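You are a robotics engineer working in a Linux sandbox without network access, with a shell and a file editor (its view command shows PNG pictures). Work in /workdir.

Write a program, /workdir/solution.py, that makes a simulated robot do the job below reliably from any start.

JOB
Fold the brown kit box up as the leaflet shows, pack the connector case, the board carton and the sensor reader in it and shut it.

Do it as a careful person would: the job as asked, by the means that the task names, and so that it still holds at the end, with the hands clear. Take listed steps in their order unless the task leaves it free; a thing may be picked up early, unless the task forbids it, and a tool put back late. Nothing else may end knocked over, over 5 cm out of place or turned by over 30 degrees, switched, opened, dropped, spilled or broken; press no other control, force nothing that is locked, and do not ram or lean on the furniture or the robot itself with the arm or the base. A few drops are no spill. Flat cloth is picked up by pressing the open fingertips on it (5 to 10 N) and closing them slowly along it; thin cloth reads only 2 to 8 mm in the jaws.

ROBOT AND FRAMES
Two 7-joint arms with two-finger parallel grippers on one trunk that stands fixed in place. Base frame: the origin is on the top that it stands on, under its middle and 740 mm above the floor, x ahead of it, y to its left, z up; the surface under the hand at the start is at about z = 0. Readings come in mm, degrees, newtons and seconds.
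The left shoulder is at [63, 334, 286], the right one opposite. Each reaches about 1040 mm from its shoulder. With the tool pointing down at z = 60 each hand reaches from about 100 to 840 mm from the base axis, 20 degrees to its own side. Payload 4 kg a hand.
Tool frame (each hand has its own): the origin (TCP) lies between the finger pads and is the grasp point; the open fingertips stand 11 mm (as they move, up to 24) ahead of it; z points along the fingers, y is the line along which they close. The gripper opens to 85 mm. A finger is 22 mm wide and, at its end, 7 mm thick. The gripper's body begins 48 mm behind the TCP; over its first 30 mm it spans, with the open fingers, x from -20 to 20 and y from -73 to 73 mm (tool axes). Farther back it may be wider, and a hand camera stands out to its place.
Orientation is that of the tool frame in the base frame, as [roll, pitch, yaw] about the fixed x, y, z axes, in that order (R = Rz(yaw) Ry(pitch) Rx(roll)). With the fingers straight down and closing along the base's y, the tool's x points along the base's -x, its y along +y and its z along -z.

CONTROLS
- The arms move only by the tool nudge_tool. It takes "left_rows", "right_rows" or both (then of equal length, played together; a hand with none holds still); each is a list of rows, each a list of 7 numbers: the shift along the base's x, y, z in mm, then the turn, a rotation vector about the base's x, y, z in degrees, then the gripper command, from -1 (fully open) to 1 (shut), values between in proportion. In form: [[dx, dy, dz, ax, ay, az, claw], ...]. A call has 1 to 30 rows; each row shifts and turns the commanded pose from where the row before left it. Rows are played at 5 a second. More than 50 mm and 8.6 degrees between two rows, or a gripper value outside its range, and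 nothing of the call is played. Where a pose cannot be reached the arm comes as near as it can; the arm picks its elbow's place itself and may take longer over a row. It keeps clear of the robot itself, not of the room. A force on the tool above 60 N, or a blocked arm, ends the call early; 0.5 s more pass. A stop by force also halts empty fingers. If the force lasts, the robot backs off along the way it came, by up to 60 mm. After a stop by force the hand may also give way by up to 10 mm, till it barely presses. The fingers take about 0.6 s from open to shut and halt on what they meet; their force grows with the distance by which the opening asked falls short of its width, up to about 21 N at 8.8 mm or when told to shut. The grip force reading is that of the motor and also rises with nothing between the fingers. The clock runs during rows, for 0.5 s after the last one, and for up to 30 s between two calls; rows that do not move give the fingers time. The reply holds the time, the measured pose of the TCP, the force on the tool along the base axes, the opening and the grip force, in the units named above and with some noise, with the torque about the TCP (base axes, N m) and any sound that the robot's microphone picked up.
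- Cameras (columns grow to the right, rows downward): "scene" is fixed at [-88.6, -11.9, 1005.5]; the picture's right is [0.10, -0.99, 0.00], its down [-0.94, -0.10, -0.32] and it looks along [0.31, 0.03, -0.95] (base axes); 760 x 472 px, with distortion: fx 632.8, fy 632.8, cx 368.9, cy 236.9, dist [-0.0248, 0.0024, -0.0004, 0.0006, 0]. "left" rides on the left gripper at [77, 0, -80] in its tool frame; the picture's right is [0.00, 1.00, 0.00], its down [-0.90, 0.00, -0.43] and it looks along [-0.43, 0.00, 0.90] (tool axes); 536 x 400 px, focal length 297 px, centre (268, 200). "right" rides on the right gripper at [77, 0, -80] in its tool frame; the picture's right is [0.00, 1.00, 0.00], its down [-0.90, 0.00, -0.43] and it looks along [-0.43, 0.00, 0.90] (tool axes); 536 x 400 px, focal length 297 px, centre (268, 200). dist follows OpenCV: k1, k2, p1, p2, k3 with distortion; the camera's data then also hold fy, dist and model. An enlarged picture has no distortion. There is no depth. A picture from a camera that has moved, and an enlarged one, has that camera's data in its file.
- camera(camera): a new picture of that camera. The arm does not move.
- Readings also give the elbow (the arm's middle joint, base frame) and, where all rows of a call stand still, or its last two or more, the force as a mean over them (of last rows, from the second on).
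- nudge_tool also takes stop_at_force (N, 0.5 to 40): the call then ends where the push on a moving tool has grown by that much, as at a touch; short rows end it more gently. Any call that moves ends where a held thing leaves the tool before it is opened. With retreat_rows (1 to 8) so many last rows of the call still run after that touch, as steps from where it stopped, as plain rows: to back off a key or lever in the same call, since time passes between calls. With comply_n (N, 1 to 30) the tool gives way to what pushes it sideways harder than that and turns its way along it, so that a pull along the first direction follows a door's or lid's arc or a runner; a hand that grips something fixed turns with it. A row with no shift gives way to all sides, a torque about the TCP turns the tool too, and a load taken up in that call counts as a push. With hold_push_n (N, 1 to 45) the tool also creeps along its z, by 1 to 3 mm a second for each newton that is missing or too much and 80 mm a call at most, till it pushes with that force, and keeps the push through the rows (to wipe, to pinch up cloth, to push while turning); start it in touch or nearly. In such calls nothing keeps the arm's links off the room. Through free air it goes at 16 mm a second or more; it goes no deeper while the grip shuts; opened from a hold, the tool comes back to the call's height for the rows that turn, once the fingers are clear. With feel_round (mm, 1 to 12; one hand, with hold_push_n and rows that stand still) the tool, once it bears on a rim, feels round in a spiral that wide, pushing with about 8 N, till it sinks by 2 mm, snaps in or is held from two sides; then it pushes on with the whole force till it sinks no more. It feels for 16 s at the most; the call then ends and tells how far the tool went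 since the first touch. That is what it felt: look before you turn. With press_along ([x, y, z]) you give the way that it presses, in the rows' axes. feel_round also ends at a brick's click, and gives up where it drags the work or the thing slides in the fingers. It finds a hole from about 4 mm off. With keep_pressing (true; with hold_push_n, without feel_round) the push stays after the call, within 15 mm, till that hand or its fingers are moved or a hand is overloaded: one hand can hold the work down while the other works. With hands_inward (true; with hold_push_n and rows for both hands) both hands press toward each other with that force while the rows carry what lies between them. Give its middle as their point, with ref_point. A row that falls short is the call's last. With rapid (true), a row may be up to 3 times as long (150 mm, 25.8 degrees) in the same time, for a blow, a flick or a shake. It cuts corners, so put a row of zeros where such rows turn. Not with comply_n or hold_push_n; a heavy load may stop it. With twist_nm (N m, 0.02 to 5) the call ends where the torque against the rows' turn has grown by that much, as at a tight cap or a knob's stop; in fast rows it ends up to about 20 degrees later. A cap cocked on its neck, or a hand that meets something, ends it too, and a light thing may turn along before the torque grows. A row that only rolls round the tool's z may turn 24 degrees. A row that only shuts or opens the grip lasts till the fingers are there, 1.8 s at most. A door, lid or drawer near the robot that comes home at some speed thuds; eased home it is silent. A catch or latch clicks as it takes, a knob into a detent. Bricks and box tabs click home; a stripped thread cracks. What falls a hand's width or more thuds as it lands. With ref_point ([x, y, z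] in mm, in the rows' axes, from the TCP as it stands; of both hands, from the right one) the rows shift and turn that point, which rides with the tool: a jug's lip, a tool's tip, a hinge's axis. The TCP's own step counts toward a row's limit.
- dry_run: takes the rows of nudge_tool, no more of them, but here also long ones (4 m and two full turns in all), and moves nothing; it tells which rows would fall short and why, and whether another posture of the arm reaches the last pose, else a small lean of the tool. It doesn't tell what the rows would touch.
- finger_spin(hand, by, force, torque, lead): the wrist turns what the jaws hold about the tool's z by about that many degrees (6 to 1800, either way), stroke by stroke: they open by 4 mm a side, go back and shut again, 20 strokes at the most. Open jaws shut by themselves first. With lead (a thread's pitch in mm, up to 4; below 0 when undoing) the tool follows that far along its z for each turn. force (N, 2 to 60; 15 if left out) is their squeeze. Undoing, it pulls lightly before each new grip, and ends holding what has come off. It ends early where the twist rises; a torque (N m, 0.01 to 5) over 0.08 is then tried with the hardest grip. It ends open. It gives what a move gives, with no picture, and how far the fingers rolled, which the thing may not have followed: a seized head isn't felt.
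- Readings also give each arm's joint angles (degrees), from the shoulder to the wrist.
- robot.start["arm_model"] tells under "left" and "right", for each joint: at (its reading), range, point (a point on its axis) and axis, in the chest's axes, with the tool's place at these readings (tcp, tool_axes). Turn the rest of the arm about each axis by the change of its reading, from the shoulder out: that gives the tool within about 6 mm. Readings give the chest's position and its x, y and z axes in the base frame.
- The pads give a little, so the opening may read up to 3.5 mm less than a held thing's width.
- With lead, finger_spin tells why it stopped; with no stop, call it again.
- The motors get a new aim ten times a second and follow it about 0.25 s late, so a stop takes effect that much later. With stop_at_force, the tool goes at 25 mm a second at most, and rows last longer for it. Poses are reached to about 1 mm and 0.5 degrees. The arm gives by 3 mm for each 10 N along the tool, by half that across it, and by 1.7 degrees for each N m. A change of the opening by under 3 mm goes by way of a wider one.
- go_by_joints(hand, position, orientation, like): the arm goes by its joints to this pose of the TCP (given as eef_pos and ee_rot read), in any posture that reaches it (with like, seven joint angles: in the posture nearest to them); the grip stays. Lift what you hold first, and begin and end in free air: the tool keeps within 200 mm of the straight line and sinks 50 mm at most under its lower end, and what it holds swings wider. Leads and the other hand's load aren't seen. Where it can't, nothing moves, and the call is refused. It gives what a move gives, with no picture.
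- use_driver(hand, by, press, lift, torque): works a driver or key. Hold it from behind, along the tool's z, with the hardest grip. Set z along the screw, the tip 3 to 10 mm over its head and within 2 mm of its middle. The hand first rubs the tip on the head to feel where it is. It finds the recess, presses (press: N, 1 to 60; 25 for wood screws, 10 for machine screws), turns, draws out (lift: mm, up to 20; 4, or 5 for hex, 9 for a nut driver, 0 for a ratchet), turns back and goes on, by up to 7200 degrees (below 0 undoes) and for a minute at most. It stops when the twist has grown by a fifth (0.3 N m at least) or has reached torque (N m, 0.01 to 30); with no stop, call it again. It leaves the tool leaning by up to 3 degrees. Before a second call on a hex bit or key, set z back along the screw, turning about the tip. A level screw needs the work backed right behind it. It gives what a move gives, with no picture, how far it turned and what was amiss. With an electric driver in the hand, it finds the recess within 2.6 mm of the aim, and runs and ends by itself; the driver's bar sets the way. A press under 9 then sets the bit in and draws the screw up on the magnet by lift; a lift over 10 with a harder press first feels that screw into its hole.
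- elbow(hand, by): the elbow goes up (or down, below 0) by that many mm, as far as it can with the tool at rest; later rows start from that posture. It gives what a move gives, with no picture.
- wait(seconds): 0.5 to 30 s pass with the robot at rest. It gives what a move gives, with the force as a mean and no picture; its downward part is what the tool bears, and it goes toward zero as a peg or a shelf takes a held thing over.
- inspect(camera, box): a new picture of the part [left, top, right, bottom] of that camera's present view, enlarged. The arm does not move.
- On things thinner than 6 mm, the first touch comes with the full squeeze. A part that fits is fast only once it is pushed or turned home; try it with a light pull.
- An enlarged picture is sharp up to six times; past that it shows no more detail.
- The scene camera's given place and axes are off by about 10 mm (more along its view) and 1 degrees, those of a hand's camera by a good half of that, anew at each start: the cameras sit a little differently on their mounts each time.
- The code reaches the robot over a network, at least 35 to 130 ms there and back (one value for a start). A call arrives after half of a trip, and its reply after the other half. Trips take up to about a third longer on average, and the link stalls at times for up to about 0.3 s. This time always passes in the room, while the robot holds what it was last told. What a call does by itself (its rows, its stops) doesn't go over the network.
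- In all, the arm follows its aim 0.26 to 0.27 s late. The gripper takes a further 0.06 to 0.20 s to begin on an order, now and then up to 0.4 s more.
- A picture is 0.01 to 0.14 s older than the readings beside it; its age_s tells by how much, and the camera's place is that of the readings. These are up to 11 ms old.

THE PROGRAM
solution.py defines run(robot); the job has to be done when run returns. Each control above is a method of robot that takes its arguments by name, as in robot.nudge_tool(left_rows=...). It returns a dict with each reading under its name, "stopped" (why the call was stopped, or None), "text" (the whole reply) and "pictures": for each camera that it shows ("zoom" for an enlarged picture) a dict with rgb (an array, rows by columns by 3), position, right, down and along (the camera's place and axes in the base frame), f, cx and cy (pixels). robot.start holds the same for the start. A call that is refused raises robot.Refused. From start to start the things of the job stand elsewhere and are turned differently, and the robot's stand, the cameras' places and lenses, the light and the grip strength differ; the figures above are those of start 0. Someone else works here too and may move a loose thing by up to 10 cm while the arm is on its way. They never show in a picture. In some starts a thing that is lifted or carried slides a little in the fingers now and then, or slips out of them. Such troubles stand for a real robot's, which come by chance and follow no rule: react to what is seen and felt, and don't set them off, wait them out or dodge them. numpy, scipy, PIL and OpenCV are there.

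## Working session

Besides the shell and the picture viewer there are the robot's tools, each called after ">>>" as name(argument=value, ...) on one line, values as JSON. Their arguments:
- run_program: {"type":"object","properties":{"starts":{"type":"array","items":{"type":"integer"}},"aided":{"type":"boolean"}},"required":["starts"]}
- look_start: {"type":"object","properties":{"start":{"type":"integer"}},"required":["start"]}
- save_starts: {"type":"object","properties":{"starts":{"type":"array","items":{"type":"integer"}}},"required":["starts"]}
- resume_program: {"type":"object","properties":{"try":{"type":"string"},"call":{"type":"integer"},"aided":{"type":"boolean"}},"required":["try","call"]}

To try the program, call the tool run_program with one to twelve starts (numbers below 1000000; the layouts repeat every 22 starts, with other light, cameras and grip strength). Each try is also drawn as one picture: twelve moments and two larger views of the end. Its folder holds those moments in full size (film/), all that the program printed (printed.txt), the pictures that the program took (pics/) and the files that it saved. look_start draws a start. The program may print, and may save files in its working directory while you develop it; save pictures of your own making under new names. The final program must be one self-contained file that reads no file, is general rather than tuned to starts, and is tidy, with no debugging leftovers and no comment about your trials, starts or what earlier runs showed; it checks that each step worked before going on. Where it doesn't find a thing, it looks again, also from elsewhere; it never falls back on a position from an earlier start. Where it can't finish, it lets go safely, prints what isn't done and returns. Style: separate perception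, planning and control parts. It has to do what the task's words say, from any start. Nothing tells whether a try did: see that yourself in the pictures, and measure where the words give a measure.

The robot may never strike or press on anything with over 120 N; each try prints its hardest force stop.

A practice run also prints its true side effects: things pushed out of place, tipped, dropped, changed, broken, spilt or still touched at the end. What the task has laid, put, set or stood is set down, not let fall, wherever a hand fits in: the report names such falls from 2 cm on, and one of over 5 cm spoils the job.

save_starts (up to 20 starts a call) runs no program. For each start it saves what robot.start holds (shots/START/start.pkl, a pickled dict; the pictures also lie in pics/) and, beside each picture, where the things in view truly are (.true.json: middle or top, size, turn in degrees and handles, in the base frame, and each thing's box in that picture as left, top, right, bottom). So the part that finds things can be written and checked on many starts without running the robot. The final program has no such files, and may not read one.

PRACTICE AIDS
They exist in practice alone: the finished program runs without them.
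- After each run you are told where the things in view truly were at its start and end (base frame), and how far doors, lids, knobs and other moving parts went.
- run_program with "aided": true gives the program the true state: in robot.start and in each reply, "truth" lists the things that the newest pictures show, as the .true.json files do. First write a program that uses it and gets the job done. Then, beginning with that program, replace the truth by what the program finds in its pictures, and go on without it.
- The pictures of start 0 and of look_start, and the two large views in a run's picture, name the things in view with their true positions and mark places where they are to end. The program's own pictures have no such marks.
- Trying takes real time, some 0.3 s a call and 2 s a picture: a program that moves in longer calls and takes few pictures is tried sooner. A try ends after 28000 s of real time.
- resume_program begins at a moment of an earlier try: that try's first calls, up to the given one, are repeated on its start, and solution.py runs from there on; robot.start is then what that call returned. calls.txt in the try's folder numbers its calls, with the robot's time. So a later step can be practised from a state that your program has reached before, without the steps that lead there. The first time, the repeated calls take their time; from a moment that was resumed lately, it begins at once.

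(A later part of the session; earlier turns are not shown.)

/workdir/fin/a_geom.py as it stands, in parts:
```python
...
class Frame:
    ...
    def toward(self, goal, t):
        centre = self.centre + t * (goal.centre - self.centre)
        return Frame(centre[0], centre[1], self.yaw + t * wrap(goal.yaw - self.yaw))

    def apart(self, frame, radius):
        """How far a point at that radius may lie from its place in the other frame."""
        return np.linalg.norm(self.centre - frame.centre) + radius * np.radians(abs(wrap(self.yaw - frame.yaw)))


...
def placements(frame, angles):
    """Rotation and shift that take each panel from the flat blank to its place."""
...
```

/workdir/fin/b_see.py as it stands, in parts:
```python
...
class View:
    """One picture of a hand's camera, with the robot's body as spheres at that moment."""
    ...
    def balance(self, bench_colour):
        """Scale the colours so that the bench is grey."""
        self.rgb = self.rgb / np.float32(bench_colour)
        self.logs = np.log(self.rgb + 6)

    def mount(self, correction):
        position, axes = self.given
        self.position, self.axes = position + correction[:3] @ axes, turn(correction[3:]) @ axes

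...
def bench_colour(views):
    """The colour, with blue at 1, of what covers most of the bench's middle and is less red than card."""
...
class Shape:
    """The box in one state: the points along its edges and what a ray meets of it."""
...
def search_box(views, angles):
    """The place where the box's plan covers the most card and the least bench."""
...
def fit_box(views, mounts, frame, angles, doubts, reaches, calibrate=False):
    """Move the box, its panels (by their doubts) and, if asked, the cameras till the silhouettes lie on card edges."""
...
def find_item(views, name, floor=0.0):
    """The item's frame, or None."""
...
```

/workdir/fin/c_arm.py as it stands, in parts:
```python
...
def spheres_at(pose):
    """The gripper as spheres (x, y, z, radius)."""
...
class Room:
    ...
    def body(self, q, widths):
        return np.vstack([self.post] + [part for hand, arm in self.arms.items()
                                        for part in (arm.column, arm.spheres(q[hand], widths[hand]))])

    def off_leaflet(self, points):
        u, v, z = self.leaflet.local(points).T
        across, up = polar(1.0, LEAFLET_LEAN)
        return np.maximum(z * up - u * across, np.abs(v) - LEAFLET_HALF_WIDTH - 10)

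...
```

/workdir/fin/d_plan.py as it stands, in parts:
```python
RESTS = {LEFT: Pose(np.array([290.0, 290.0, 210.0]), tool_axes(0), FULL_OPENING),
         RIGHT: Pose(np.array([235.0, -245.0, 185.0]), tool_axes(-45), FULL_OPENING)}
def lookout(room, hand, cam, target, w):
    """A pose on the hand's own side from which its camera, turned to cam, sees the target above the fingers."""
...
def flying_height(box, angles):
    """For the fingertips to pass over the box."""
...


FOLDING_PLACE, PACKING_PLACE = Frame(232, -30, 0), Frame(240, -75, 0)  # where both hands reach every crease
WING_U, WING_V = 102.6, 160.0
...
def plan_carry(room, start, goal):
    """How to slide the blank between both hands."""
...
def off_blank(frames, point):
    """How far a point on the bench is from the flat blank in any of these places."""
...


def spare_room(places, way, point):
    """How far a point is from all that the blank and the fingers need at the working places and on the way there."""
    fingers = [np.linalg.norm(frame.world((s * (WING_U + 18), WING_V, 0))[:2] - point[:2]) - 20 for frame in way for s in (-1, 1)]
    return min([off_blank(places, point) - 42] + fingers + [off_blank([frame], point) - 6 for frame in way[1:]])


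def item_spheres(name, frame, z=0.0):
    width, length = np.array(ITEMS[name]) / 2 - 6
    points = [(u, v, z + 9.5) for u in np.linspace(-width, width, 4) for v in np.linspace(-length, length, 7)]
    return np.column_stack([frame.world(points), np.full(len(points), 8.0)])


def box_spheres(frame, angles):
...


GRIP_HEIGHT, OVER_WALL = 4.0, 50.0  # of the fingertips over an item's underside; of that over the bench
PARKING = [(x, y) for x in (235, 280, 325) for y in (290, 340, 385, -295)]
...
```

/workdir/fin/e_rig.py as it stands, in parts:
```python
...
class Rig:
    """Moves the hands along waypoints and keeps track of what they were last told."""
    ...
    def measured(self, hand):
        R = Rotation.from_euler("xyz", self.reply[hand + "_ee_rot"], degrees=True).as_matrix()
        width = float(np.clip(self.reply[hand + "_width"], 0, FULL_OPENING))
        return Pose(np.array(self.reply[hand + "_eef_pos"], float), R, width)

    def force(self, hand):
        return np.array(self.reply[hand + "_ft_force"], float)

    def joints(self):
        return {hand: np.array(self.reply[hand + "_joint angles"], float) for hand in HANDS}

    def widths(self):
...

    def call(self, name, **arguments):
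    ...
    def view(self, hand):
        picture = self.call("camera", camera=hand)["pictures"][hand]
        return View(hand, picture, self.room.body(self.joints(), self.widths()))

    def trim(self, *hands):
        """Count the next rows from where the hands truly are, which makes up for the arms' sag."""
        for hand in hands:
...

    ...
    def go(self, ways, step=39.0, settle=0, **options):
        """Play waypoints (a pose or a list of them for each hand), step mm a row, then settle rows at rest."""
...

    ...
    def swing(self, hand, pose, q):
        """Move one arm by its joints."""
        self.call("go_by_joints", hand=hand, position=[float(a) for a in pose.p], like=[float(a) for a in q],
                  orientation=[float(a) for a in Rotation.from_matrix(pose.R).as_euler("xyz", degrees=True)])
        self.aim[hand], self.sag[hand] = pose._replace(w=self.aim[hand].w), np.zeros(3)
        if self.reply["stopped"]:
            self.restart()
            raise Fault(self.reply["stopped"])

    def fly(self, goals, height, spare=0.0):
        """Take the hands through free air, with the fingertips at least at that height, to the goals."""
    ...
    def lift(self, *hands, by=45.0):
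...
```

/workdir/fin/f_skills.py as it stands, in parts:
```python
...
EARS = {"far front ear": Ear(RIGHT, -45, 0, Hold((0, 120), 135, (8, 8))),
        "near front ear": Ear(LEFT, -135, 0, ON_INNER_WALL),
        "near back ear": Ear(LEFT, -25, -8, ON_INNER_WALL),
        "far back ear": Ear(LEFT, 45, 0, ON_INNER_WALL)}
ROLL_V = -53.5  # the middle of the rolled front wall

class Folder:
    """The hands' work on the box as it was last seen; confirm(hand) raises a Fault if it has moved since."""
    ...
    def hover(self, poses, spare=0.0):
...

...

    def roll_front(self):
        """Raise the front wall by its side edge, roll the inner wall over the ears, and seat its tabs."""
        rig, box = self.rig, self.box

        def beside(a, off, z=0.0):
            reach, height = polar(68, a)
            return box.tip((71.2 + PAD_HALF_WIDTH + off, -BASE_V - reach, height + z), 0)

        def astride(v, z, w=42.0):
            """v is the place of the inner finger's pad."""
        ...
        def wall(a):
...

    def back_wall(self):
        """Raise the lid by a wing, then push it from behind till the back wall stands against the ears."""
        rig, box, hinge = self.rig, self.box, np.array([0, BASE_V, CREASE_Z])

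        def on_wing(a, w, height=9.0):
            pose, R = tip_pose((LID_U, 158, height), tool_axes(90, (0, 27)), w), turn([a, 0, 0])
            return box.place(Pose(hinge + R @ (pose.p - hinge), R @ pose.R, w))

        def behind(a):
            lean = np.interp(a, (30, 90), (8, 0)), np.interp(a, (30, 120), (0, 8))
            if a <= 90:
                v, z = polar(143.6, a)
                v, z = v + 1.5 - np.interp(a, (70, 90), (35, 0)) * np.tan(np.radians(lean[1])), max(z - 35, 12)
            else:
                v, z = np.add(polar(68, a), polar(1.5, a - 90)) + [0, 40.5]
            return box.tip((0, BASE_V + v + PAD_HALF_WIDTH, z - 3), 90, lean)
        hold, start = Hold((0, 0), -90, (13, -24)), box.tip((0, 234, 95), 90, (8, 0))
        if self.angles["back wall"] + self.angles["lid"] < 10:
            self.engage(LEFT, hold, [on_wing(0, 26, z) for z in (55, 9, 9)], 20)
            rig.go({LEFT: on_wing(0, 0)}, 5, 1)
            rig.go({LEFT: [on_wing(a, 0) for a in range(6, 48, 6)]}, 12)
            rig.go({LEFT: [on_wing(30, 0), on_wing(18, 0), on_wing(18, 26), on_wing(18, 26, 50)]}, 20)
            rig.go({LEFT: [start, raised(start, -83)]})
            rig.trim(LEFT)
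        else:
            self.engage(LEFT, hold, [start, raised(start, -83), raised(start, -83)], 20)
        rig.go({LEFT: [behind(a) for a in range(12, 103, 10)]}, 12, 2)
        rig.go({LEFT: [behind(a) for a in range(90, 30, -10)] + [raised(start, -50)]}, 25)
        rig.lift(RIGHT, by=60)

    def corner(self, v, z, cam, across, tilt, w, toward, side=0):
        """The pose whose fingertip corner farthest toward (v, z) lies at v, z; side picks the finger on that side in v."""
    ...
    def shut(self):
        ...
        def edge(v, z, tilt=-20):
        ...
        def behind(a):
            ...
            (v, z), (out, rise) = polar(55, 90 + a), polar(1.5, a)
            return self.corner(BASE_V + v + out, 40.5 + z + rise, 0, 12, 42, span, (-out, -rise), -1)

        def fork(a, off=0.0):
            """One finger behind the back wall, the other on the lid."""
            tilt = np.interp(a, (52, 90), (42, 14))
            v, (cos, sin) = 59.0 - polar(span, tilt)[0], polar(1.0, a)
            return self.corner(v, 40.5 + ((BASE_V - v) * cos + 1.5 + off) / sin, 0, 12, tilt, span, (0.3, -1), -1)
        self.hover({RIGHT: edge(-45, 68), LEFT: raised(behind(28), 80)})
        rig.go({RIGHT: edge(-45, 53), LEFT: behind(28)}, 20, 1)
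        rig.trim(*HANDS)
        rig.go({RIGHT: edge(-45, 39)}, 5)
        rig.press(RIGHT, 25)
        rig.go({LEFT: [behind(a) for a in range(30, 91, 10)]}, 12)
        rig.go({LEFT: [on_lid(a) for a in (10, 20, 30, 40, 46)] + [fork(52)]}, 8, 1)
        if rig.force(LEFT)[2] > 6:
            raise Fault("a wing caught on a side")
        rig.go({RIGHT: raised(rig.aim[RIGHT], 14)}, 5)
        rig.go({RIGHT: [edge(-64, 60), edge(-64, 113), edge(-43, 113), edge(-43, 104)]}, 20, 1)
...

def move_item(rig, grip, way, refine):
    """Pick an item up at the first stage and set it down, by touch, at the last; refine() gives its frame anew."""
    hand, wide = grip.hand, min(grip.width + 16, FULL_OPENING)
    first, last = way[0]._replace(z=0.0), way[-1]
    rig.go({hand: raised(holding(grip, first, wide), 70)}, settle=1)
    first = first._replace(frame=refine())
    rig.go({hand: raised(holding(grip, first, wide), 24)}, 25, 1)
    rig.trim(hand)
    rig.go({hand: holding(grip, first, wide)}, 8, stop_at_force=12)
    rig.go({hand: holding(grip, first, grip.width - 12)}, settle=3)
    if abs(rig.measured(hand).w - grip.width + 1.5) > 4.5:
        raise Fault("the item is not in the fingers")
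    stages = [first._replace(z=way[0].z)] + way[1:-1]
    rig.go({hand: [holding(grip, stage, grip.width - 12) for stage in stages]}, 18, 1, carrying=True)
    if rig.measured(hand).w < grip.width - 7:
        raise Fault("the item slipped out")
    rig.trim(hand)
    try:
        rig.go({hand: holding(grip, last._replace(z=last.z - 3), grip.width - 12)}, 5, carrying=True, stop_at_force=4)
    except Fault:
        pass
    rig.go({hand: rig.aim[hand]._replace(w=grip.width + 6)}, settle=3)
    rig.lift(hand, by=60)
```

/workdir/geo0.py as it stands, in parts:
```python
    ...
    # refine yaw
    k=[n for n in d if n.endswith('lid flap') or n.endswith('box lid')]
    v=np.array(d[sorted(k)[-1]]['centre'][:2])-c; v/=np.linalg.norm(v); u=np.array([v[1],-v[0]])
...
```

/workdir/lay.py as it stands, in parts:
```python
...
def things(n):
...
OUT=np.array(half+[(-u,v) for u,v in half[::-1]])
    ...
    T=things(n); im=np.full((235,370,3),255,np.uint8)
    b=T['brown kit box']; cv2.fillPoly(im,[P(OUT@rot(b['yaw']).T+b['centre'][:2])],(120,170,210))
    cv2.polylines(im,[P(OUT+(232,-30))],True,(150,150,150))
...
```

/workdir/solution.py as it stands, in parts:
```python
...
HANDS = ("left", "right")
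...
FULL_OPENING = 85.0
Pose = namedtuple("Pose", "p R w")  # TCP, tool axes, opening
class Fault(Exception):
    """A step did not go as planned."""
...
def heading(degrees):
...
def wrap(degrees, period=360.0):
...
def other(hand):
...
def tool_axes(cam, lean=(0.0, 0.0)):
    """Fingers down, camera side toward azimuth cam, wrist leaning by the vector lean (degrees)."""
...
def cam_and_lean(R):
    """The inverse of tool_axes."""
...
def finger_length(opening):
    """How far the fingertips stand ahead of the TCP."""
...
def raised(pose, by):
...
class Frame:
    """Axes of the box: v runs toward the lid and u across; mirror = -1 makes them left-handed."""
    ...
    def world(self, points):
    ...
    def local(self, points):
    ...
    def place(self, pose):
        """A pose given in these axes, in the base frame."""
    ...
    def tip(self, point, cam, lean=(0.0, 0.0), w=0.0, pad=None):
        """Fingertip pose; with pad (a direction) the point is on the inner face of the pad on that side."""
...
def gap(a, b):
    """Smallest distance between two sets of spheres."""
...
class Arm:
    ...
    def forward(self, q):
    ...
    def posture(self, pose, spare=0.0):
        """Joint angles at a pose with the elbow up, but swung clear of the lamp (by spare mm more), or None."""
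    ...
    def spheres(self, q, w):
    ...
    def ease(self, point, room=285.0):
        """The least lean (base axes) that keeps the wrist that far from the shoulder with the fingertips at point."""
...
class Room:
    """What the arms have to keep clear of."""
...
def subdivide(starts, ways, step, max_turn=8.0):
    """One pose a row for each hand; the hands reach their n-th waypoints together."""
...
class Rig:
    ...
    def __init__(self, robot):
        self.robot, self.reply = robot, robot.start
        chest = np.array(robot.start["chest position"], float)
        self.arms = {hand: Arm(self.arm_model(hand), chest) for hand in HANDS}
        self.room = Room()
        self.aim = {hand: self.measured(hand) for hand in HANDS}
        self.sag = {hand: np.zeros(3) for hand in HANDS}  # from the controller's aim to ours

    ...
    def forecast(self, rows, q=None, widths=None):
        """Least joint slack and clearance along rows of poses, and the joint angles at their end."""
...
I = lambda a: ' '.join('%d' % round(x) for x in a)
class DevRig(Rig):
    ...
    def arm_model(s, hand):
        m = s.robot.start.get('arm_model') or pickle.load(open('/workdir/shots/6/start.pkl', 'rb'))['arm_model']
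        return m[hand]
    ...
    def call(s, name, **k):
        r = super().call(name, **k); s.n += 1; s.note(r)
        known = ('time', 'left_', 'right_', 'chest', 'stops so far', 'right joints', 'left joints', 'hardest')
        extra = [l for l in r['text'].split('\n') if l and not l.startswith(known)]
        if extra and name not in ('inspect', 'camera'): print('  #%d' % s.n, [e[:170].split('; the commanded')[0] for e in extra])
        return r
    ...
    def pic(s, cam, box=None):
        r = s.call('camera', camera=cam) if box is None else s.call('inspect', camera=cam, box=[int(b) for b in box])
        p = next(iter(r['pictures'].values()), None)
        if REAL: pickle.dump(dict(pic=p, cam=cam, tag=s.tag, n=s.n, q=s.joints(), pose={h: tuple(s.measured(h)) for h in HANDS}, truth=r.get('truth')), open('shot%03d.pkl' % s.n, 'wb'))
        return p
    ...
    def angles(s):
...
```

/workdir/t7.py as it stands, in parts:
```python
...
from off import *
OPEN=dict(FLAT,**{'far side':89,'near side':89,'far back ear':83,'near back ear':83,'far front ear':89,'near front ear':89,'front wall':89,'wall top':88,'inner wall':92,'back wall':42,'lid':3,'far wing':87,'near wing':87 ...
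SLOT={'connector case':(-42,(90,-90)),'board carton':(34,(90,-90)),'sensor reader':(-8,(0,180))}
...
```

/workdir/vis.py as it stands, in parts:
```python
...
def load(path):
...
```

```bash
cd /workdir && python3 - <<'EOF'
s=open('fin/d_plan.py').read()
a=s.index('def spare_room'); b=s.index('def item_spheres')
s=s[:a]+'''def spare_room(place, way, point):
    """How far a point is from all that the blank and the fingers need at their working place and on the way there."""
    fingers = [np.linalg.norm(frame.world((s * (WING_U + 18), WING_V, 0))[:2] - point[:2]) - 20 for frame in way for s in (-1, 1)]
    return min([off_blank([place], point) - 42] + fingers + [off_blank([frame], point) - 6 for frame in way[1:]])


'''+s[b:]
a=s.index('GRIP_HEIGHT, OVER_WALL')
s=s[:a]+'''GRIP_HEIGHT, OVER_WALL = 4.0, 49.0  # of the fingertips over an item's underside; of that over the bench
PARKING = [(325, 290), (325, 380), (320, -255), (255, 300), (255, 385), (260, -255), (200, -255), (320, -340)]
SLOTS = {"connector case": (-42.0, 3.0), "board carton": (34.0, 3.0), "sensor reader": (-8.0, 6.0)}
Grip = namedtuple("Grip", "hand cam pitch width")  # cam in the item's axes; pitch leans the wrist to the camera side
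Stage = namedtuple("Stage", "frame z pitch")


def holding(grip, stage, w):
    """The hand's pose with the item at that stage."""
    lean = stage.pitch * heading(grip.cam)[:2]
    return stage.frame.tip((0, 0, stage.z + GRIP_HEIGHT), grip.cam, lean, grip.width)._replace(w=w)


def free_parking(room, name, place, way, others):
    """Places on the bench where an item is out of the way."""
    frames = [Frame(x, y, 90) for x, y in PARKING]
    return [frame for frame in frames if gap(item_spheres(name, frame), others) > 14
            and all(spare_room(place, way, point) > 8 and room.off_leaflet(point[None]) > 14
                    for point in item_spheres(name, frame)[::3, :3])]


def ways_across(grip, start, goal, box):
    """Ways for an item, the lower ones first; from behind the raised lid they lead round its far edge."""
    def stages(*places):
        return [Stage(frame, z, grip.pitch) for frame, z in places]
    ways = [stages((start, z), (goal, z)) for z in (10.0, 26.0, OVER_WALL)]
    for u, pitch in ((124, 0), (120, -8), (132, 0)):
        beside = [Stage(Frame(*box.world((*at, 0))[:2], box.yaw - grip.cam), OVER_WALL, pitch)
                  for at in ((u - 25, 265), (u, 200), (u, 30))]
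        ways.append(stages((start, OVER_WALL)) + beside + stages((goal, OVER_WALL)))
    return ways + [stages((start, 150.0), (goal, 150.0))]


def plan_move(room, name, start, goals, cams, box, things):
    """A grip and the stages that take an item from start to one of the goals, both as (frame, floor); or None."""
    options = []
    for hand, cam, pitch, (goal, floor) in itertools.product(HANDS, cams, (0, 9, -9, 18, -18, 27, -27, 36, -36), goals):
        grip = Grip(hand, cam, pitch, ITEMS[name][0 if cam % 180 else 1])
        across = (start[0].centre[1] > 0) != (hand == LEFT)
        awkward = np.linalg.norm(room.arms[hand].ease(goal.centre))
        for end in (goal, Frame(*goal.centre[:2], goal.yaw + 180)):
            cost = (abs(pitch) + awkward + 40 * across + 8 * (cam % 180 == 0) + abs(wrap(end.yaw - start[0].yaw)) / 10
                    + np.linalg.norm(end.centre - start[0].centre) / 12)
            options.append((cost, grip, end, floor))
    resting = {hand: room.arms[hand].posture(RESTS[hand]) for hand in HANDS}
    postures = {}

    def passes(grip, q, first, poses):
        rows = subdivide({grip.hand: first}, {grip.hand: poses}, 35.0)
        slack, clearance, _ = room.forecast(rows, {**resting, grip.hand: q}, dict.fromkeys(HANDS, FULL_OPENING), 2)
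        return slack > 2 and clearance > 2

    def reachable(grip, stage):
        """Joint angles for the hand over that stage, if it can also go down to it."""
        key = grip, *stage.frame.centre, stage.frame.yaw
        if key not in postures:
            pose = holding(grip, stage, approach_opening(grip))
            q = room.arms[grip.hand].posture(raised(pose, 70))
            fine = gap(spheres_at(pose)[:5], things) > 3 and q is not None and passes(grip, q, raised(pose, 70), [pose])
            postures[key] = q if fine else None
        return postures[key]

    def unhindered(grip, stages):
        for a, b in zip(stages, stages[1:]):
            for t in np.linspace(0, 1, int(a.frame.apart(b.frame, 70) / 12) + 2):
                stage = Stage(a.frame.toward(b.frame, t), a.z + t * (b.z - a.z), a.pitch + t * (b.pitch - a.pitch))
                item = item_spheres(name, stage.frame, stage.z)
                if (gap(np.vstack([item, spheres_at(holding(grip, stage, grip.width))]), things) < 3
                        or room.off_leaflet(item[:, :3]).min() < 12 or gap(item, room.post) < 8):
                    return False
        return True

    for _, grip, goal, floor in sorted(options, key=lambda option: option[0]):
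        first, last = Stage(*start, grip.pitch), Stage(goal, floor, grip.pitch)
        open_hand = holding(grip, first, approach_opening(grip))
        q = reachable(grip, first) if gap(spheres_at(open_hand), things[things[:, 2] > 6]) > -3 else None
        if q is None or reachable(grip, last) is None:
            continue
        for way in ways_across(grip, first.frame, goal, box):
            if unhindered(grip, way) and passes(grip, q, raised(open_hand, 70),
                                                [holding(grip, stage, grip.width) for stage in way + [last]]):
                return grip, [first] + way + [last]
    return None


def approach_opening(grip):
    return min(grip.width + 16, FULL_OPENING)
'''
open('fin/d_plan.py','w').write(s)

s=open('fin/f_skills.py').read()
s=s[:s.index('def move_item')]+'''def move_item(rig, grip, stages):
    """From above the first stage, pick an item up and set it down, by touch, at the last."""
    hand, wide, tight = grip.hand, approach_opening(grip), grip.width - 12
    rig.go({hand: raised(holding(grip, stages[0], wide), 22)}, 25, 1)
    rig.trim(hand)
    rig.go({hand: holding(grip, stages[0], wide)}, 8, 1, stop_at_force=12)
    rig.go({hand: holding(grip, stages[0], tight)}, settle=3)
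    if abs(rig.measured(hand).w - grip.width + 1.5) > 4.5:
        raise Fault("the item is not in the fingers")
    rig.go({hand: [holding(grip, stage, tight) for stage in stages[1:-1]]}, 20, 1, carrying=True)
    if rig.measured(hand).w < grip.width - 7:
        raise Fault("the item slipped out")
    rig.trim(hand)
    rig.lower(hand, holding(grip, stages[-1], tight), grip.width + 6)
    rig.lift(hand, by=60)
'''
s=s.replace('''        self.hover({RIGHT: edge(-45, 68), LEFT: raised(behind(28), 80)})
        rig.go({RIGHT: edge(-45, 53), LEFT: behind(28)}, 20, 1)
''','''        rear = self.box.local(Shape(self.box, self.angles).points)[:, 1].max()
        ready = self.corner(max(rear + 14, 175), 45, 0, 16, 38, span, (-1, 0), -1)
        self.hover({RIGHT: edge(-45, 68), LEFT: raised(ready, 80)})
        rig.go({RIGHT: edge(-45, 53), LEFT: ready}, 20, 1)
''')
open('fin/f_skills.py','w').write(s)

s=open('fin/e_rig.py').read()
s+='''
    def lower(self, hand, goal, opening):
        """Take what a hand holds down till it bears, a little past the goal at the most, and let go of it there."""
        try:
            self.go({hand: raised(goal, -4)}, 5, carrying=True, stop_at_force=4)
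        except Fault:
            pass
        self.go({hand: self.aim[hand]._replace(w=opening)}, settle=3)
'''
open('fin/e_rig.py','w').write(s)

s=open('fin/b_see.py').read()
s+='''

class Sight:
    """What the pictures have told of the things."""

    def __init__(self):
        self.mounts, self.colours = {hand: np.zeros(6) for hand in HANDS}, {}
        self.box, self.angles, self.items = None, dict.fromkeys(PANELS, 0.0), {}

    def adjusted(self, views):
        for view in views:
            if view.hand not in self.colours:
                self.colours[view.hand] = bench_colour([each for each in views if each.hand == view.hand])
            view.balance(self.colours[view.hand])
            view.mount(self.mounts[view.hand])
        return views

    def floor(self, point):
        return CARD if off_card(self.box, self.angles, point) < 0 else 0.0

    def survey(self, views):
        """Search the whole bench."""
        fit = fit_box(views, self.mounts, search_box(views, self.angles), self.angles, {}, (16, 10, 5, 3, 3), True)
        if fit.support < 0.6:
            raise Fault("the box is not to be seen")
        self.box = fit.frame
        for name in ITEMS:
            self.items[name] = find_item(views, name)

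    def follow(self, views, changed):
        pass

    def has_moved(self, views):
        return False
'''
open('fin/b_see.py','w').write(s)
EOF
cat > fin/g_job.py <<'EOF'


# --------------------------------------------------------------------------
# The job
# --------------------------------------------------------------------------

SURVEY = [((180, 180), 8), ((-90, 90), 0), ((0, 0), 0)]  # the camera side of each hand, and their lean
BASE_MIDDLE, LID_MIDDLE = (0, 0, 0), (0, 120, 0)


class Job:
    def __init__(self, robot):
        self.room, self.sight = Room(robot.start), Sight()
        self.rig = Rig(robot, self.room)
        self.packed = []

    # Looking

    def views(self, hands):
        return self.sight.adjusted([self.rig.view(hand) for hand in hands])

    def survey(self):
        views = []
        for cams, lean in SURVEY:
            self.rig.fly({hand: Pose(np.array([250.0, y, 290.0]), tool_axes(cam, (lean, 0)), FULL_OPENING)
                          for hand, y, cam in zip(HANDS, (170, -110), cams)}, 260)
            views += [self.rig.view(hand) for hand in HANDS]
        self.sight.survey(self.sight.adjusted(views))
        leaflet, _ = find_leaflet(views)
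        self.room.leaflet = Frame(*leaflet.world((-3, 0, 0))[:2], leaflet.yaw)

    def look(self, target, changed=()):
        """Look at a point in the base frame with both hands."""
        rig, height = self.rig, flying_height(self.sight.box, self.sight.angles)
        rig.fly({hand: lookout(self.room, hand, cam_and_lean(rig.aim[hand].R)[0], target, rig.aim[hand].w) for hand in HANDS}, height)
        self.sight.follow(self.views(HANDS), changed)

    def confirm(self, hands):
        if self.sight.has_moved(self.views(hands)):
            raise Fault("the box has been moved")

    def folder(self):
        return Folder(self.rig, self.sight.box, self.sight.angles, self.confirm)

    # Trying

    def withdraw(self):
        """Let go, low down, of whatever a hand holds, and lift both hands."""
        rig = self.rig
        for hand in HANDS:
            pose = rig.measured(hand)
            if pose.w > rig.aim[hand].w + 3:
                rig.lower(hand, rig.aim[hand]._replace(p=pose.p * [1, 1, 0] + [0, 0, 30]), min(pose.w + 12, FULL_OPENING))
        low = [hand for hand in HANDS if rig.aim[hand].p[2] < 150]
        if low:
            rig.lift(*low, by=50)

    def achieve(self, what, done, action, tries=4):
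        """Repeat an action, which ends with a look, till what is seen is as it should be."""
        for _ in range(tries):
            if done():
                return
            action()
        if not done():
            raise Fault(what)

    def attempt(self, motion, *arguments):
        try:
            motion(*arguments)
        except Fault as fault:
            print("Trying again:", fault)
            self.withdraw()

    # The items

    def obstacles(self, name):
        sight = self.sight
        return np.vstack([box_spheres(sight.box, sight.angles)] + [
            item_spheres(each, frame) for each, frame in sight.items.items() if each != name and frame])

    def carry(self, name, goals, cams):
        """Take an item to one of the goals, if there is a way."""
        rig, sight = self.rig, self.sight
        start = sight.items[name]
        plan = plan_move(self.room, name, (start, sight.floor(start.centre)), goals, cams, sight.box, self.obstacles(name))
        if plan is None:
            return False
        grip, stages = plan

        def motion():
            above = raised(holding(grip, stages[0], approach_opening(grip)), 70)
            rig.fly({grip.hand: above, other(grip.hand): RESTS[other(grip.hand)]}, flying_height(sight.box, sight.angles))
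            sight.follow_item(self.views([grip.hand]), name)
            if sight.items[name] is None or sight.items[name].apart(start, 35) > 12:
                raise Fault(f"the {name} has been moved")
            move_item(rig, grip, [stage._replace(frame=sight.items[name]) for stage in stages[:2]] + stages[2:])
            sight.items[name] = stages[-1].frame
            sight.follow_item(self.views([grip.hand]), name)
        self.attempt(motion)
        return True

    def park(self, name, way=()):
        start = self.sight.items[name]
        places = [frame for frame in free_parking(self.room, name, FOLDING_PLACE, way, self.obstacles(name))
                  if frame.apart(start, 35) > 20]
        return self.carry(name, [(frame, 0.0) for frame in places], (90, -90, 0, 180))

    def clear(self, way=()):
        """Move the items that lie where the blank or the fingers have to go."""
        def hindering():
            return [name for name, frame in self.sight.items.items() if name not in self.packed
                    and min(spare_room(FOLDING_PLACE, way, point) for point in item_spheres(name, frame)[::3, :3]) < 6]

        def action():
            if not any(self.park(name, way) for name in hindering()):
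                raise Fault("an item is in the way and out of reach")
        self.achieve("an item is in the way", lambda: not hindering(), action, 8)

    def is_packed(self, name):
        frame, box = self.sight.items[name], self.sight.box
        return np.abs(box.local(frame.centre)[:2] - SLOTS[name]).max() < 12 and abs(wrap(frame.yaw - box.yaw, 180)) < 15

    def pack(self, name):
        def action():
            box = self.sight.box
            slot = Frame(*box.world((*SLOTS[name], 0))[:2], box.yaw)
            if not (self.carry(name, [(slot, CARD)], (0, 180) if name == "sensor reader" else (90, -90)) or self.park(name)):
                raise Fault(f"the {name} is out of reach")
            self.look(box.world(BASE_MIDDLE))
        self.achieve(f"the {name} is not packed", lambda: self.is_packed(name), action, 6)
        self.packed.append(name)

    # The box

    def bring(self, place):
        """Slide the box to a working place: by its wings while they are flat, later by its front wall."""
        def action():
            if self.sight.angles["inner wall"] > 60:
                self.attempt(self.folder().drag, place)
            else:
                carry = plan_carry(self.room, self.sight.box, place)
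                self.clear([self.sight.box] + carry.frames)
                self.attempt(self.folder().slide, carry)
            self.look(place.world((0, 45, 0)))
        self.achieve("the box is not at its working place", lambda: self.sight.box.apart(place, 100) < 14, action)

    def fold(self, least, place, target, skill, *arguments):
        """Use a skill till each of some panels stands at its least angle."""
        def action():
            self.bring(place)
            self.clear()
            self.attempt(skill, self.folder(), *arguments)
            self.look(self.sight.box.world(target), least)
        self.achieve(f"not folded: {', '.join(least)}",
                     lambda: all(self.sight.angles[name] >= angle for name, angle in least.items()), action)

    def do(self):
        rig = self.rig
        rig.go({hand: pose._replace(p=np.array([min(pose.p[0], x), pose.p[1], max(pose.p[2], 290)]))
                for (hand, pose), x in zip(rig.aim.items(), (400, 290))})
        self.survey()
        for side in ("far side", "near side"):
            self.fold({side: 80}, FOLDING_PLACE, BASE_MIDDLE, Folder.crease, side)
        for ear in EARS:
            self.fold({ear: 72}, FOLDING_PLACE, BASE_MIDDLE, Folder.ear, ear)
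        for side in ("far side", "near side"):
            self.fold({side: 85}, FOLDING_PLACE, BASE_MIDDLE, Folder.stand, side)
        self.fold({"front wall": 82, "inner wall": 75}, FOLDING_PLACE, BASE_MIDDLE, Folder.roll_front)
        for name, angle in (("far wing", 84), ("flap", 35), ("near wing", 84)):
            self.fold({name: angle}, PACKING_PLACE, LID_MIDDLE, Folder.crease, name)
        self.fold({"back wall": 28}, PACKING_PLACE, BASE_MIDDLE, Folder.back_wall)
        for name in ITEMS:
            self.pack(name)
        self.fold({"back wall": 80, "lid": 85}, PACKING_PLACE, BASE_MIDDLE, Folder.shut)


def run(robot):
    job = Job(robot)
    try:
        job.do()
    except Fault as fault:
        print("Not done:", fault)
        job.withdraw()
EOF
cat >> fin/b_see.py <<'EOF'

    def follow_item(self, views, name):
        pass


def off_card(frame, angles, point):
    """How far a point is from the plan of the panels that lie flat."""
    at = tuple(frame.local(point)[:2].tolist())
    flat = [name for name, (R, _) in placements(frame, angles).items() if R[2, 2] > 0.97]
    return min(-cv2.pointPolygonTest(np.float32(PANELS[name].outline), at, True) for name in flat)
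EOF
cat > fin/x_dev.py <<'EOF'


# ---- dev only ----
import os, sys, time, pickle, traceback
np.set_printoptions(precision=1, suppress=True, linewidth=200)
REAL = '/runs/' in os.getcwd()
_log = open('log.txt', 'w') if REAL else sys.stdout
_print = print
def print(*a, **k): _print(*a, **k, file=_log); _log.flush()
T0 = time.time(); I = lambda a: ' '.join('%d' % round(x) for x in a)
TN = {n: 'brown kit box ' + n.replace('far', 'right').replace('near', 'left').replace('wing', 'lid wing').replace('flap', 'lid flap') for n in PANELS}
AB = {n: ''.join(w[0] for w in n.split()) for n in PANELS}; AB.update({'front wall': 'FW', 'back wall': 'BW', 'wall top': 'WT', 'inner wall': 'IW', 'lid': 'L', 'flap': 'F'})
class D: truth = {}; n = 0; tag = ''; job = None; last = {}; worst = {}
def note(r):
    for t in r.get('truth') or []: D.truth[t['name']] = dict(t, n=D.n)
def tframe(name): t = D.truth[name]; return Frame(*t['centre'][:2], t['yaw'])
def tangles(): return {n: D.truth[TN[n]]['now'] if TN[n] in D.truth else 0.0 for n in PANELS}
def changes():
    if 'brown kit box' not in D.truth: return ''
    now = {AB[n]: '%d' % round(a) for n, a in tangles().items()}
    for k, n in (('box', 'brown kit box'), *((n[:4], n) for n in ITEMS)):
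        if n in D.truth: t = D.truth[n]; now[k] = '(%s y%d%s)' % (I(t['centre']), t['yaw'], ' t%d' % t['tilt'] if t['tilt'] else '')
    s = ' '.join('%s=%s' % kv for kv in now.items() if D.last.get(kv[0], '0') != kv[1]); D.last = now; return s
def why(room, rows, q, widths):
    q = dict(q); B = {h: room.arms[h].spheres(q[h], widths[h]) for h in HANDS}; worst = (1e9,); ws = (1e9,)
    def g(n, a, b):
        d = np.linalg.norm(a[:, None, :3] - b[None, :, :3], axis=2) - a[:, 3:] - b[:, 3]; k = np.unravel_index(d.argmin(), d.shape)
        return (round(d.min()), n, int(k[0]), int(k[1]))
    for i in range(len(next(iter(rows.values())))):
        for h, P in rows.items():
            a = room.arms[h]; q[h] = a.follow(q[h], P[i])
            if q[h] is None: return (-99, 'noik', h), (-99,)
            B[h] = a.spheres(q[h], P[i].w); s = np.minimum(q[h] - a.limits[:, 0], a.limits[:, 1] - q[h]); ws = min(ws, (round(s.min()), h[0] + 'j%d' % (s.argmin() + 1)))
            worst = min(worst, g(h[0] + '-post', B[h], room.post), g(h[0] + '-col', B[h][:-13], a.column), g(h[0] + '-ocol', B[h], room.arms[other(h)].column),
                        (round((room.off_leaflet(B[h][:, :3]) - B[h][:, 3]).min()), h[0] + '-leaf'), (round(room.clearance(h, B[h])) + .5, h[0] + '-lamp'))
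        worst = min(worst, g('l-r', B['left'], B['right']))
    return worst, ws
def site():
    return next(('%s:%d' % (f.name, f.lineno) for f in traceback.extract_stack()[::-1] if f.name not in
                 ('site', 'call', '_c', '_p', 'play', 'go', 'lift', 'press', 'swing', 'fly', 'view', 'views', '<listcomp>', 'hover', 'lower', '_v')), '')
_call, _play, _view = Rig.call, Rig.play, Rig.view
def _c(s, name, **k):
    r = _call(s, name, **k); D.n += 1; note(r)
    if not REAL or name == 'camera': return r
    known = ('time', 'left_', 'right_', 'chest', 'stops so far', 'right joints', 'left joints', 'hardest')
    extra = [l[:150].split('; the commanded')[0] for l in r['text'].split('\n') if l and not l.startswith(known)]
    F = ['%s F%s w%.0f z%.1f' % (h[0], I(s.force(h)), s.reply[h + '_width'], s.measured(h).p[2] - finger_length(s.measured(h).w)) for h in HANDS if np.linalg.norm(s.force(h)) > 2.5 or h + '_rows' in k]
    print('  #%d t%.0f %s%s' % (D.n, r['time'], site(), ' J' if name == 'go_by_joints' else ''), *F, changes(), *extra)
    return r
def _p(s, rows, **o):
    c, k = why(s.room, rows, s.joints(), s.widths())
    if c[0] < 3 or k[0] < 2: print('  !', D.tag, site(), *c, '|', *k)
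    _play(s, rows, **o)
def _v(s, hand):
    if not REAL: s.call('camera', camera=hand); return None
    r = s.call('camera', camera=hand); p = r['pictures'][hand]; sg = D.job.sight
    pickle.dump(dict(pic=p, cam=hand, tag=D.tag, site=site(), n=D.n, q=s.joints(), pose={h: tuple(s.measured(h)) for h in HANDS}, truth=dict(D.truth),
                     mounts=sg.mounts, colours=sg.colours, angles=dict(sg.angles), box=sg.box and (*sg.box.centre[:2], sg.box.yaw)), open('shot%03d.pkl' % D.n, 'wb'))
    return View(hand, p, s.room.body(s.joints(), s.widths()))
Rig.call, Rig.play, Rig.view = _c, _p, _v
_attempt, _init = Job.attempt, Job.__init__
def _a(s, motion, *a):
    D.tag = motion.__name__ + ''.join(' ' + x for x in a if isinstance(x, str))
    print('>', D.tag, '#%d t%.0f real %.0f' % (D.n, s.rig.reply['time'], time.time() - T0)); _attempt(s, motion, *a)
    if not REAL: s.rig.robot.effect(motion, a, s)
def _i(s, robot):
    if 'arm_model' not in robot.start: robot.start['arm_model'] = pickle.load(open('/workdir/shots/6/start.pkl', 'rb'))['arm_model']
    _init(s, robot); D.job = s; note(robot.start)
Job.attempt, Job.__init__ = _a, _i
_move = move_item
def move_item(rig, grip, stages):
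    print('  move', grip, 'z%d n%d' % (stages[1].z, len(stages)), I(stages[0].frame.centre[:2]), '>', I(stages[-1].frame.centre[:2])); _move(rig, grip, stages)
    if not REAL: rig.robot.moved(stages)
def use_truth(s, *a):
    s.box, s.angles = tframe('brown kit box'), tangles()
    s.items.update({n: tframe(n) for n in ITEMS if n in D.truth})
EOF
cat > fin/y_aided.py <<'EOF'
Sight.follow = use_truth
Sight.follow_item = lambda s, views, name: s.items.update({name: tframe(name)})
Sight.has_moved = lambda s, views: s.box.apart(tframe('brown kit box'), 100) > 6
if not REAL:
    Sight.adjusted = lambda s, v: v; Sight.survey = use_truth
    def find_leaflet(v): t = D.truth['box leaflet']; return Frame(*(np.array(t['centre']) - 93.5 * heading(t['yaw'] + 90))[:2], t['yaw'] + 90), 1
_run = run
def run(robot):
    try: _run(robot)
    except Exception: print(traceback.format_exc()[-900:])
    print('END #%d t%.0f real %.0f' % (D.n, D.job.rig.reply['time'], time.time() - T0), {AB[n]: round(a) for n, a in tangles().items()})
EOF
cat > mkfin.sh <<'EOF'
#!/bin/bash
# mkfin.sh [extra pieces]: OUT=file overrides solution.py
cd /workdir/fin; O=${OUT:-/workdir/solution.py}; cat [a-g]_*.py "$@" > $O; python3 -c "import ast;ast.parse(open('$O').read())"
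EOF
chmod +x mkfin.sh; mv fake.py old/fake_dev.py
cat > fake.py <<'EOF'
"""kinematic dry run: python3 fake.py LAYOUT..."""
import sys,pickle,json,numpy as np,os
from scipy.spatial.transform import Rotation
from lay import things
class Fake:
    class Refused(Exception): pass
    def __init__(s,n):
        st=pickle.load(open(f'/workdir/shots/{n}/start.pkl','rb')); s.T=things(n)
        for k in G['PANELS']:
            if k!='base': s.T[G['TN'][k]]={'name':G['TN'][k],'now':0.}
        s.arms={h:G['Arm'](st['arm_model'][h],np.array(st['chest position'])) for h in G['HANDS']}
        s.q={h:np.array(st[h+'_joint angles']) for h in s.arms}; s.t=0; s.held={}
        s.cmd={h:G['Pose'](*s.arms[h].forward(s.q[h])[:2],85.) for h in s.arms}
        s.start=dict(st,truth=list(s.T.values()))
    def reply(s):
        r={'time':s.t,'stopped':None,'text':'','pictures':{},'truth':list(s.T.values())}
        fr=sys._getframe(); names={}
        while fr: names[fr.f_code.co_name]=fr.f_locals; fr=fr.f_back
        for h,c in s.cmd.items():
            F=np.zeros(3); p=c.p; w=c.w
            if 'crease' in names and 'engage' not in names and h==names['crease']['hand']: F=20*names['crease']['out']; p=p+(6*names['crease']['out'] if 'missing' not in names['crease'] else 0)
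            if 'slide' in names and 'hover' not in names: F=names['slide']['self'].box.axes[:,0]*(6 if h=='right' else -6)
            if 'drag' in names and w<1 and 'hover' not in names and 'fly' not in names: w=9
            if 'move_item' in names and h==names['move_item']['grip'].hand: w=max(w,names['move_item']['grip'].width-1.5)
            r.update({h+'_eef_pos':p,h+'_ee_rot':Rotation.from_matrix(c.R).as_euler('xyz',degrees=True),h+'_width':w,h+'_ft_force':F,h+'_joint angles':s.q[h]})
        return r
    def nudge_tool(s,left_rows=None,right_rows=None,**k):
        for h,rows in(('left',left_rows),('right',right_rows)):
            for r in rows or []:
                assert np.linalg.norm(r[:3])<=50 and np.linalg.norm(r[3:6])<=8.6
                c=s.cmd[h]; s.cmd[h]=G['Pose'](c.p+r[:3],G['turn'](r[3:6])@c.R,(1-r[6])*42.5)
                q=s.arms[h].follow(s.q[h],s.cmd[h],40)
                if q is not None: s.q[h]=q
        s.t+=0.65+0.2*len(left_rows or right_rows); return s.reply()
    def go_by_joints(s,hand,position,orientation,like):
        s.t+=1+np.abs(s.q[hand]-like).max()/20
        s.q[hand]=np.array(like); s.cmd[hand]=G['Pose'](np.array(position),Rotation.from_euler('xyz',orientation,degrees=True).as_matrix(),s.cmd[hand].w); return s.reply()
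    def camera(s,**k): return s.reply()
    inspect=wait=camera
    def put(s,name,f): s.T[name].update(centre=[*f.centre[:2],2],yaw=f.yaw)
    def moved(s,stages):
        n=min(G['ITEMS'],key=lambda n:np.linalg.norm(np.array(s.T[n]['centre'][:2])-stages[0].frame.centre[:2])); s.put(n,stages[-1].frame)
    def effect(s,m,a,job):
        n=m.__name__; A={}
        if n=='slide': s.put('brown kit box',a[0].frames[-1])
        if n=='drag': s.put('brown kit box',a[0])
        if n=='crease': A={a[1]:50 if a[1]=='flap' else 88}
        if n=='ear': A={a[1]:83,a[1].split()[0]+' side':79}
        if n=='stand': A={a[1]:88}
        if n=='roll_front': A={'front wall':90,'wall top':85,'inner wall':95}
        if n=='back_wall': A={'back wall':41,'lid':3}
        if n=='shut': A={'back wall':87,'lid':91,'flap':86}
        for k,v in A.items(): s.T[G['TN'][k]]['now']=v
for n in sys.argv[1:]:
    print('=====',n); G={}; exec(compile(open('/tmp/dry.py').read(),'dry.py','exec'),G)
    G['run'](Fake(int(n)))
EOF
OUT=/tmp/dry.py ./mkfin.sh x_dev.py y_aided.py && time python3 fake.py 6 2>&1 | cut -c1-170
```

```text
===== 6
  !  do:1522 -8.5 r-lamp | 18 lj7
> slide #14 t37 real 5
  ! slide slide:1130 3 r-leaf | 1 lj4
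> crease far side #31 t72 real 6
> crease near side #51 t109 real 7
> ear far front ear #68 t154 real 7
  ! ear far front ear ear:1193 -0.5 r-lamp | 12 rj4
> ear near front ear #83 t182 real 8
> ear near back ear #101 t219 real 8
> ear far back ear #119 t253 real 9
> stand far side #137 t283 real 9
> stand near side #154 t304 real 10
> roll_front #171 t327 real 10
> drag #199 t380 real 11
> crease far wing #213 t403 real 11
> crease flap #233 t445 real 12
> crease near wing #250 t484 real 12
> back_wall #267 t520 real 13
> motion #288 t569 real 18
  move Grip(hand='right', cam=-90, pitch=-9, width=32.0) z150 n4 3 176 > 198 -72
> motion #307 t623 real 20
  move Grip(hand='left', cam=90, pitch=-18, width=48.0) z49 n7 238 309 > 274 -72
> motion #326 t670 real 23
Trying again: no free way for the hands
> motion #329 t672 real 28
Trying again: no free way for the hands
> motion #332 t673 real 33
Trying again: no free way for the hands
> motion #335 t674 real 38
Trying again: no free way for the hands
> motion #338 t676 real 43
Trying again: no free way for the hands
> motion #341 t677 real 48
Trying again: no free way for the hands
Not done: the sensor reader is not packed
END #344 t679 real 50 {'b': 0, 'FW': 90, 'WT': 85, 'IW': 95, 'BW': 41, 'L': 3, 'F': 50, 'fs': 88, 'fw': 88, 'fbe': 83, 'ffe': 83, 'ns': 88, 'nw': 88, 'nbe': 83, 'nfe': 83
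real	0m51.745s
user	0m50.055s
sys	0m1.500s
```

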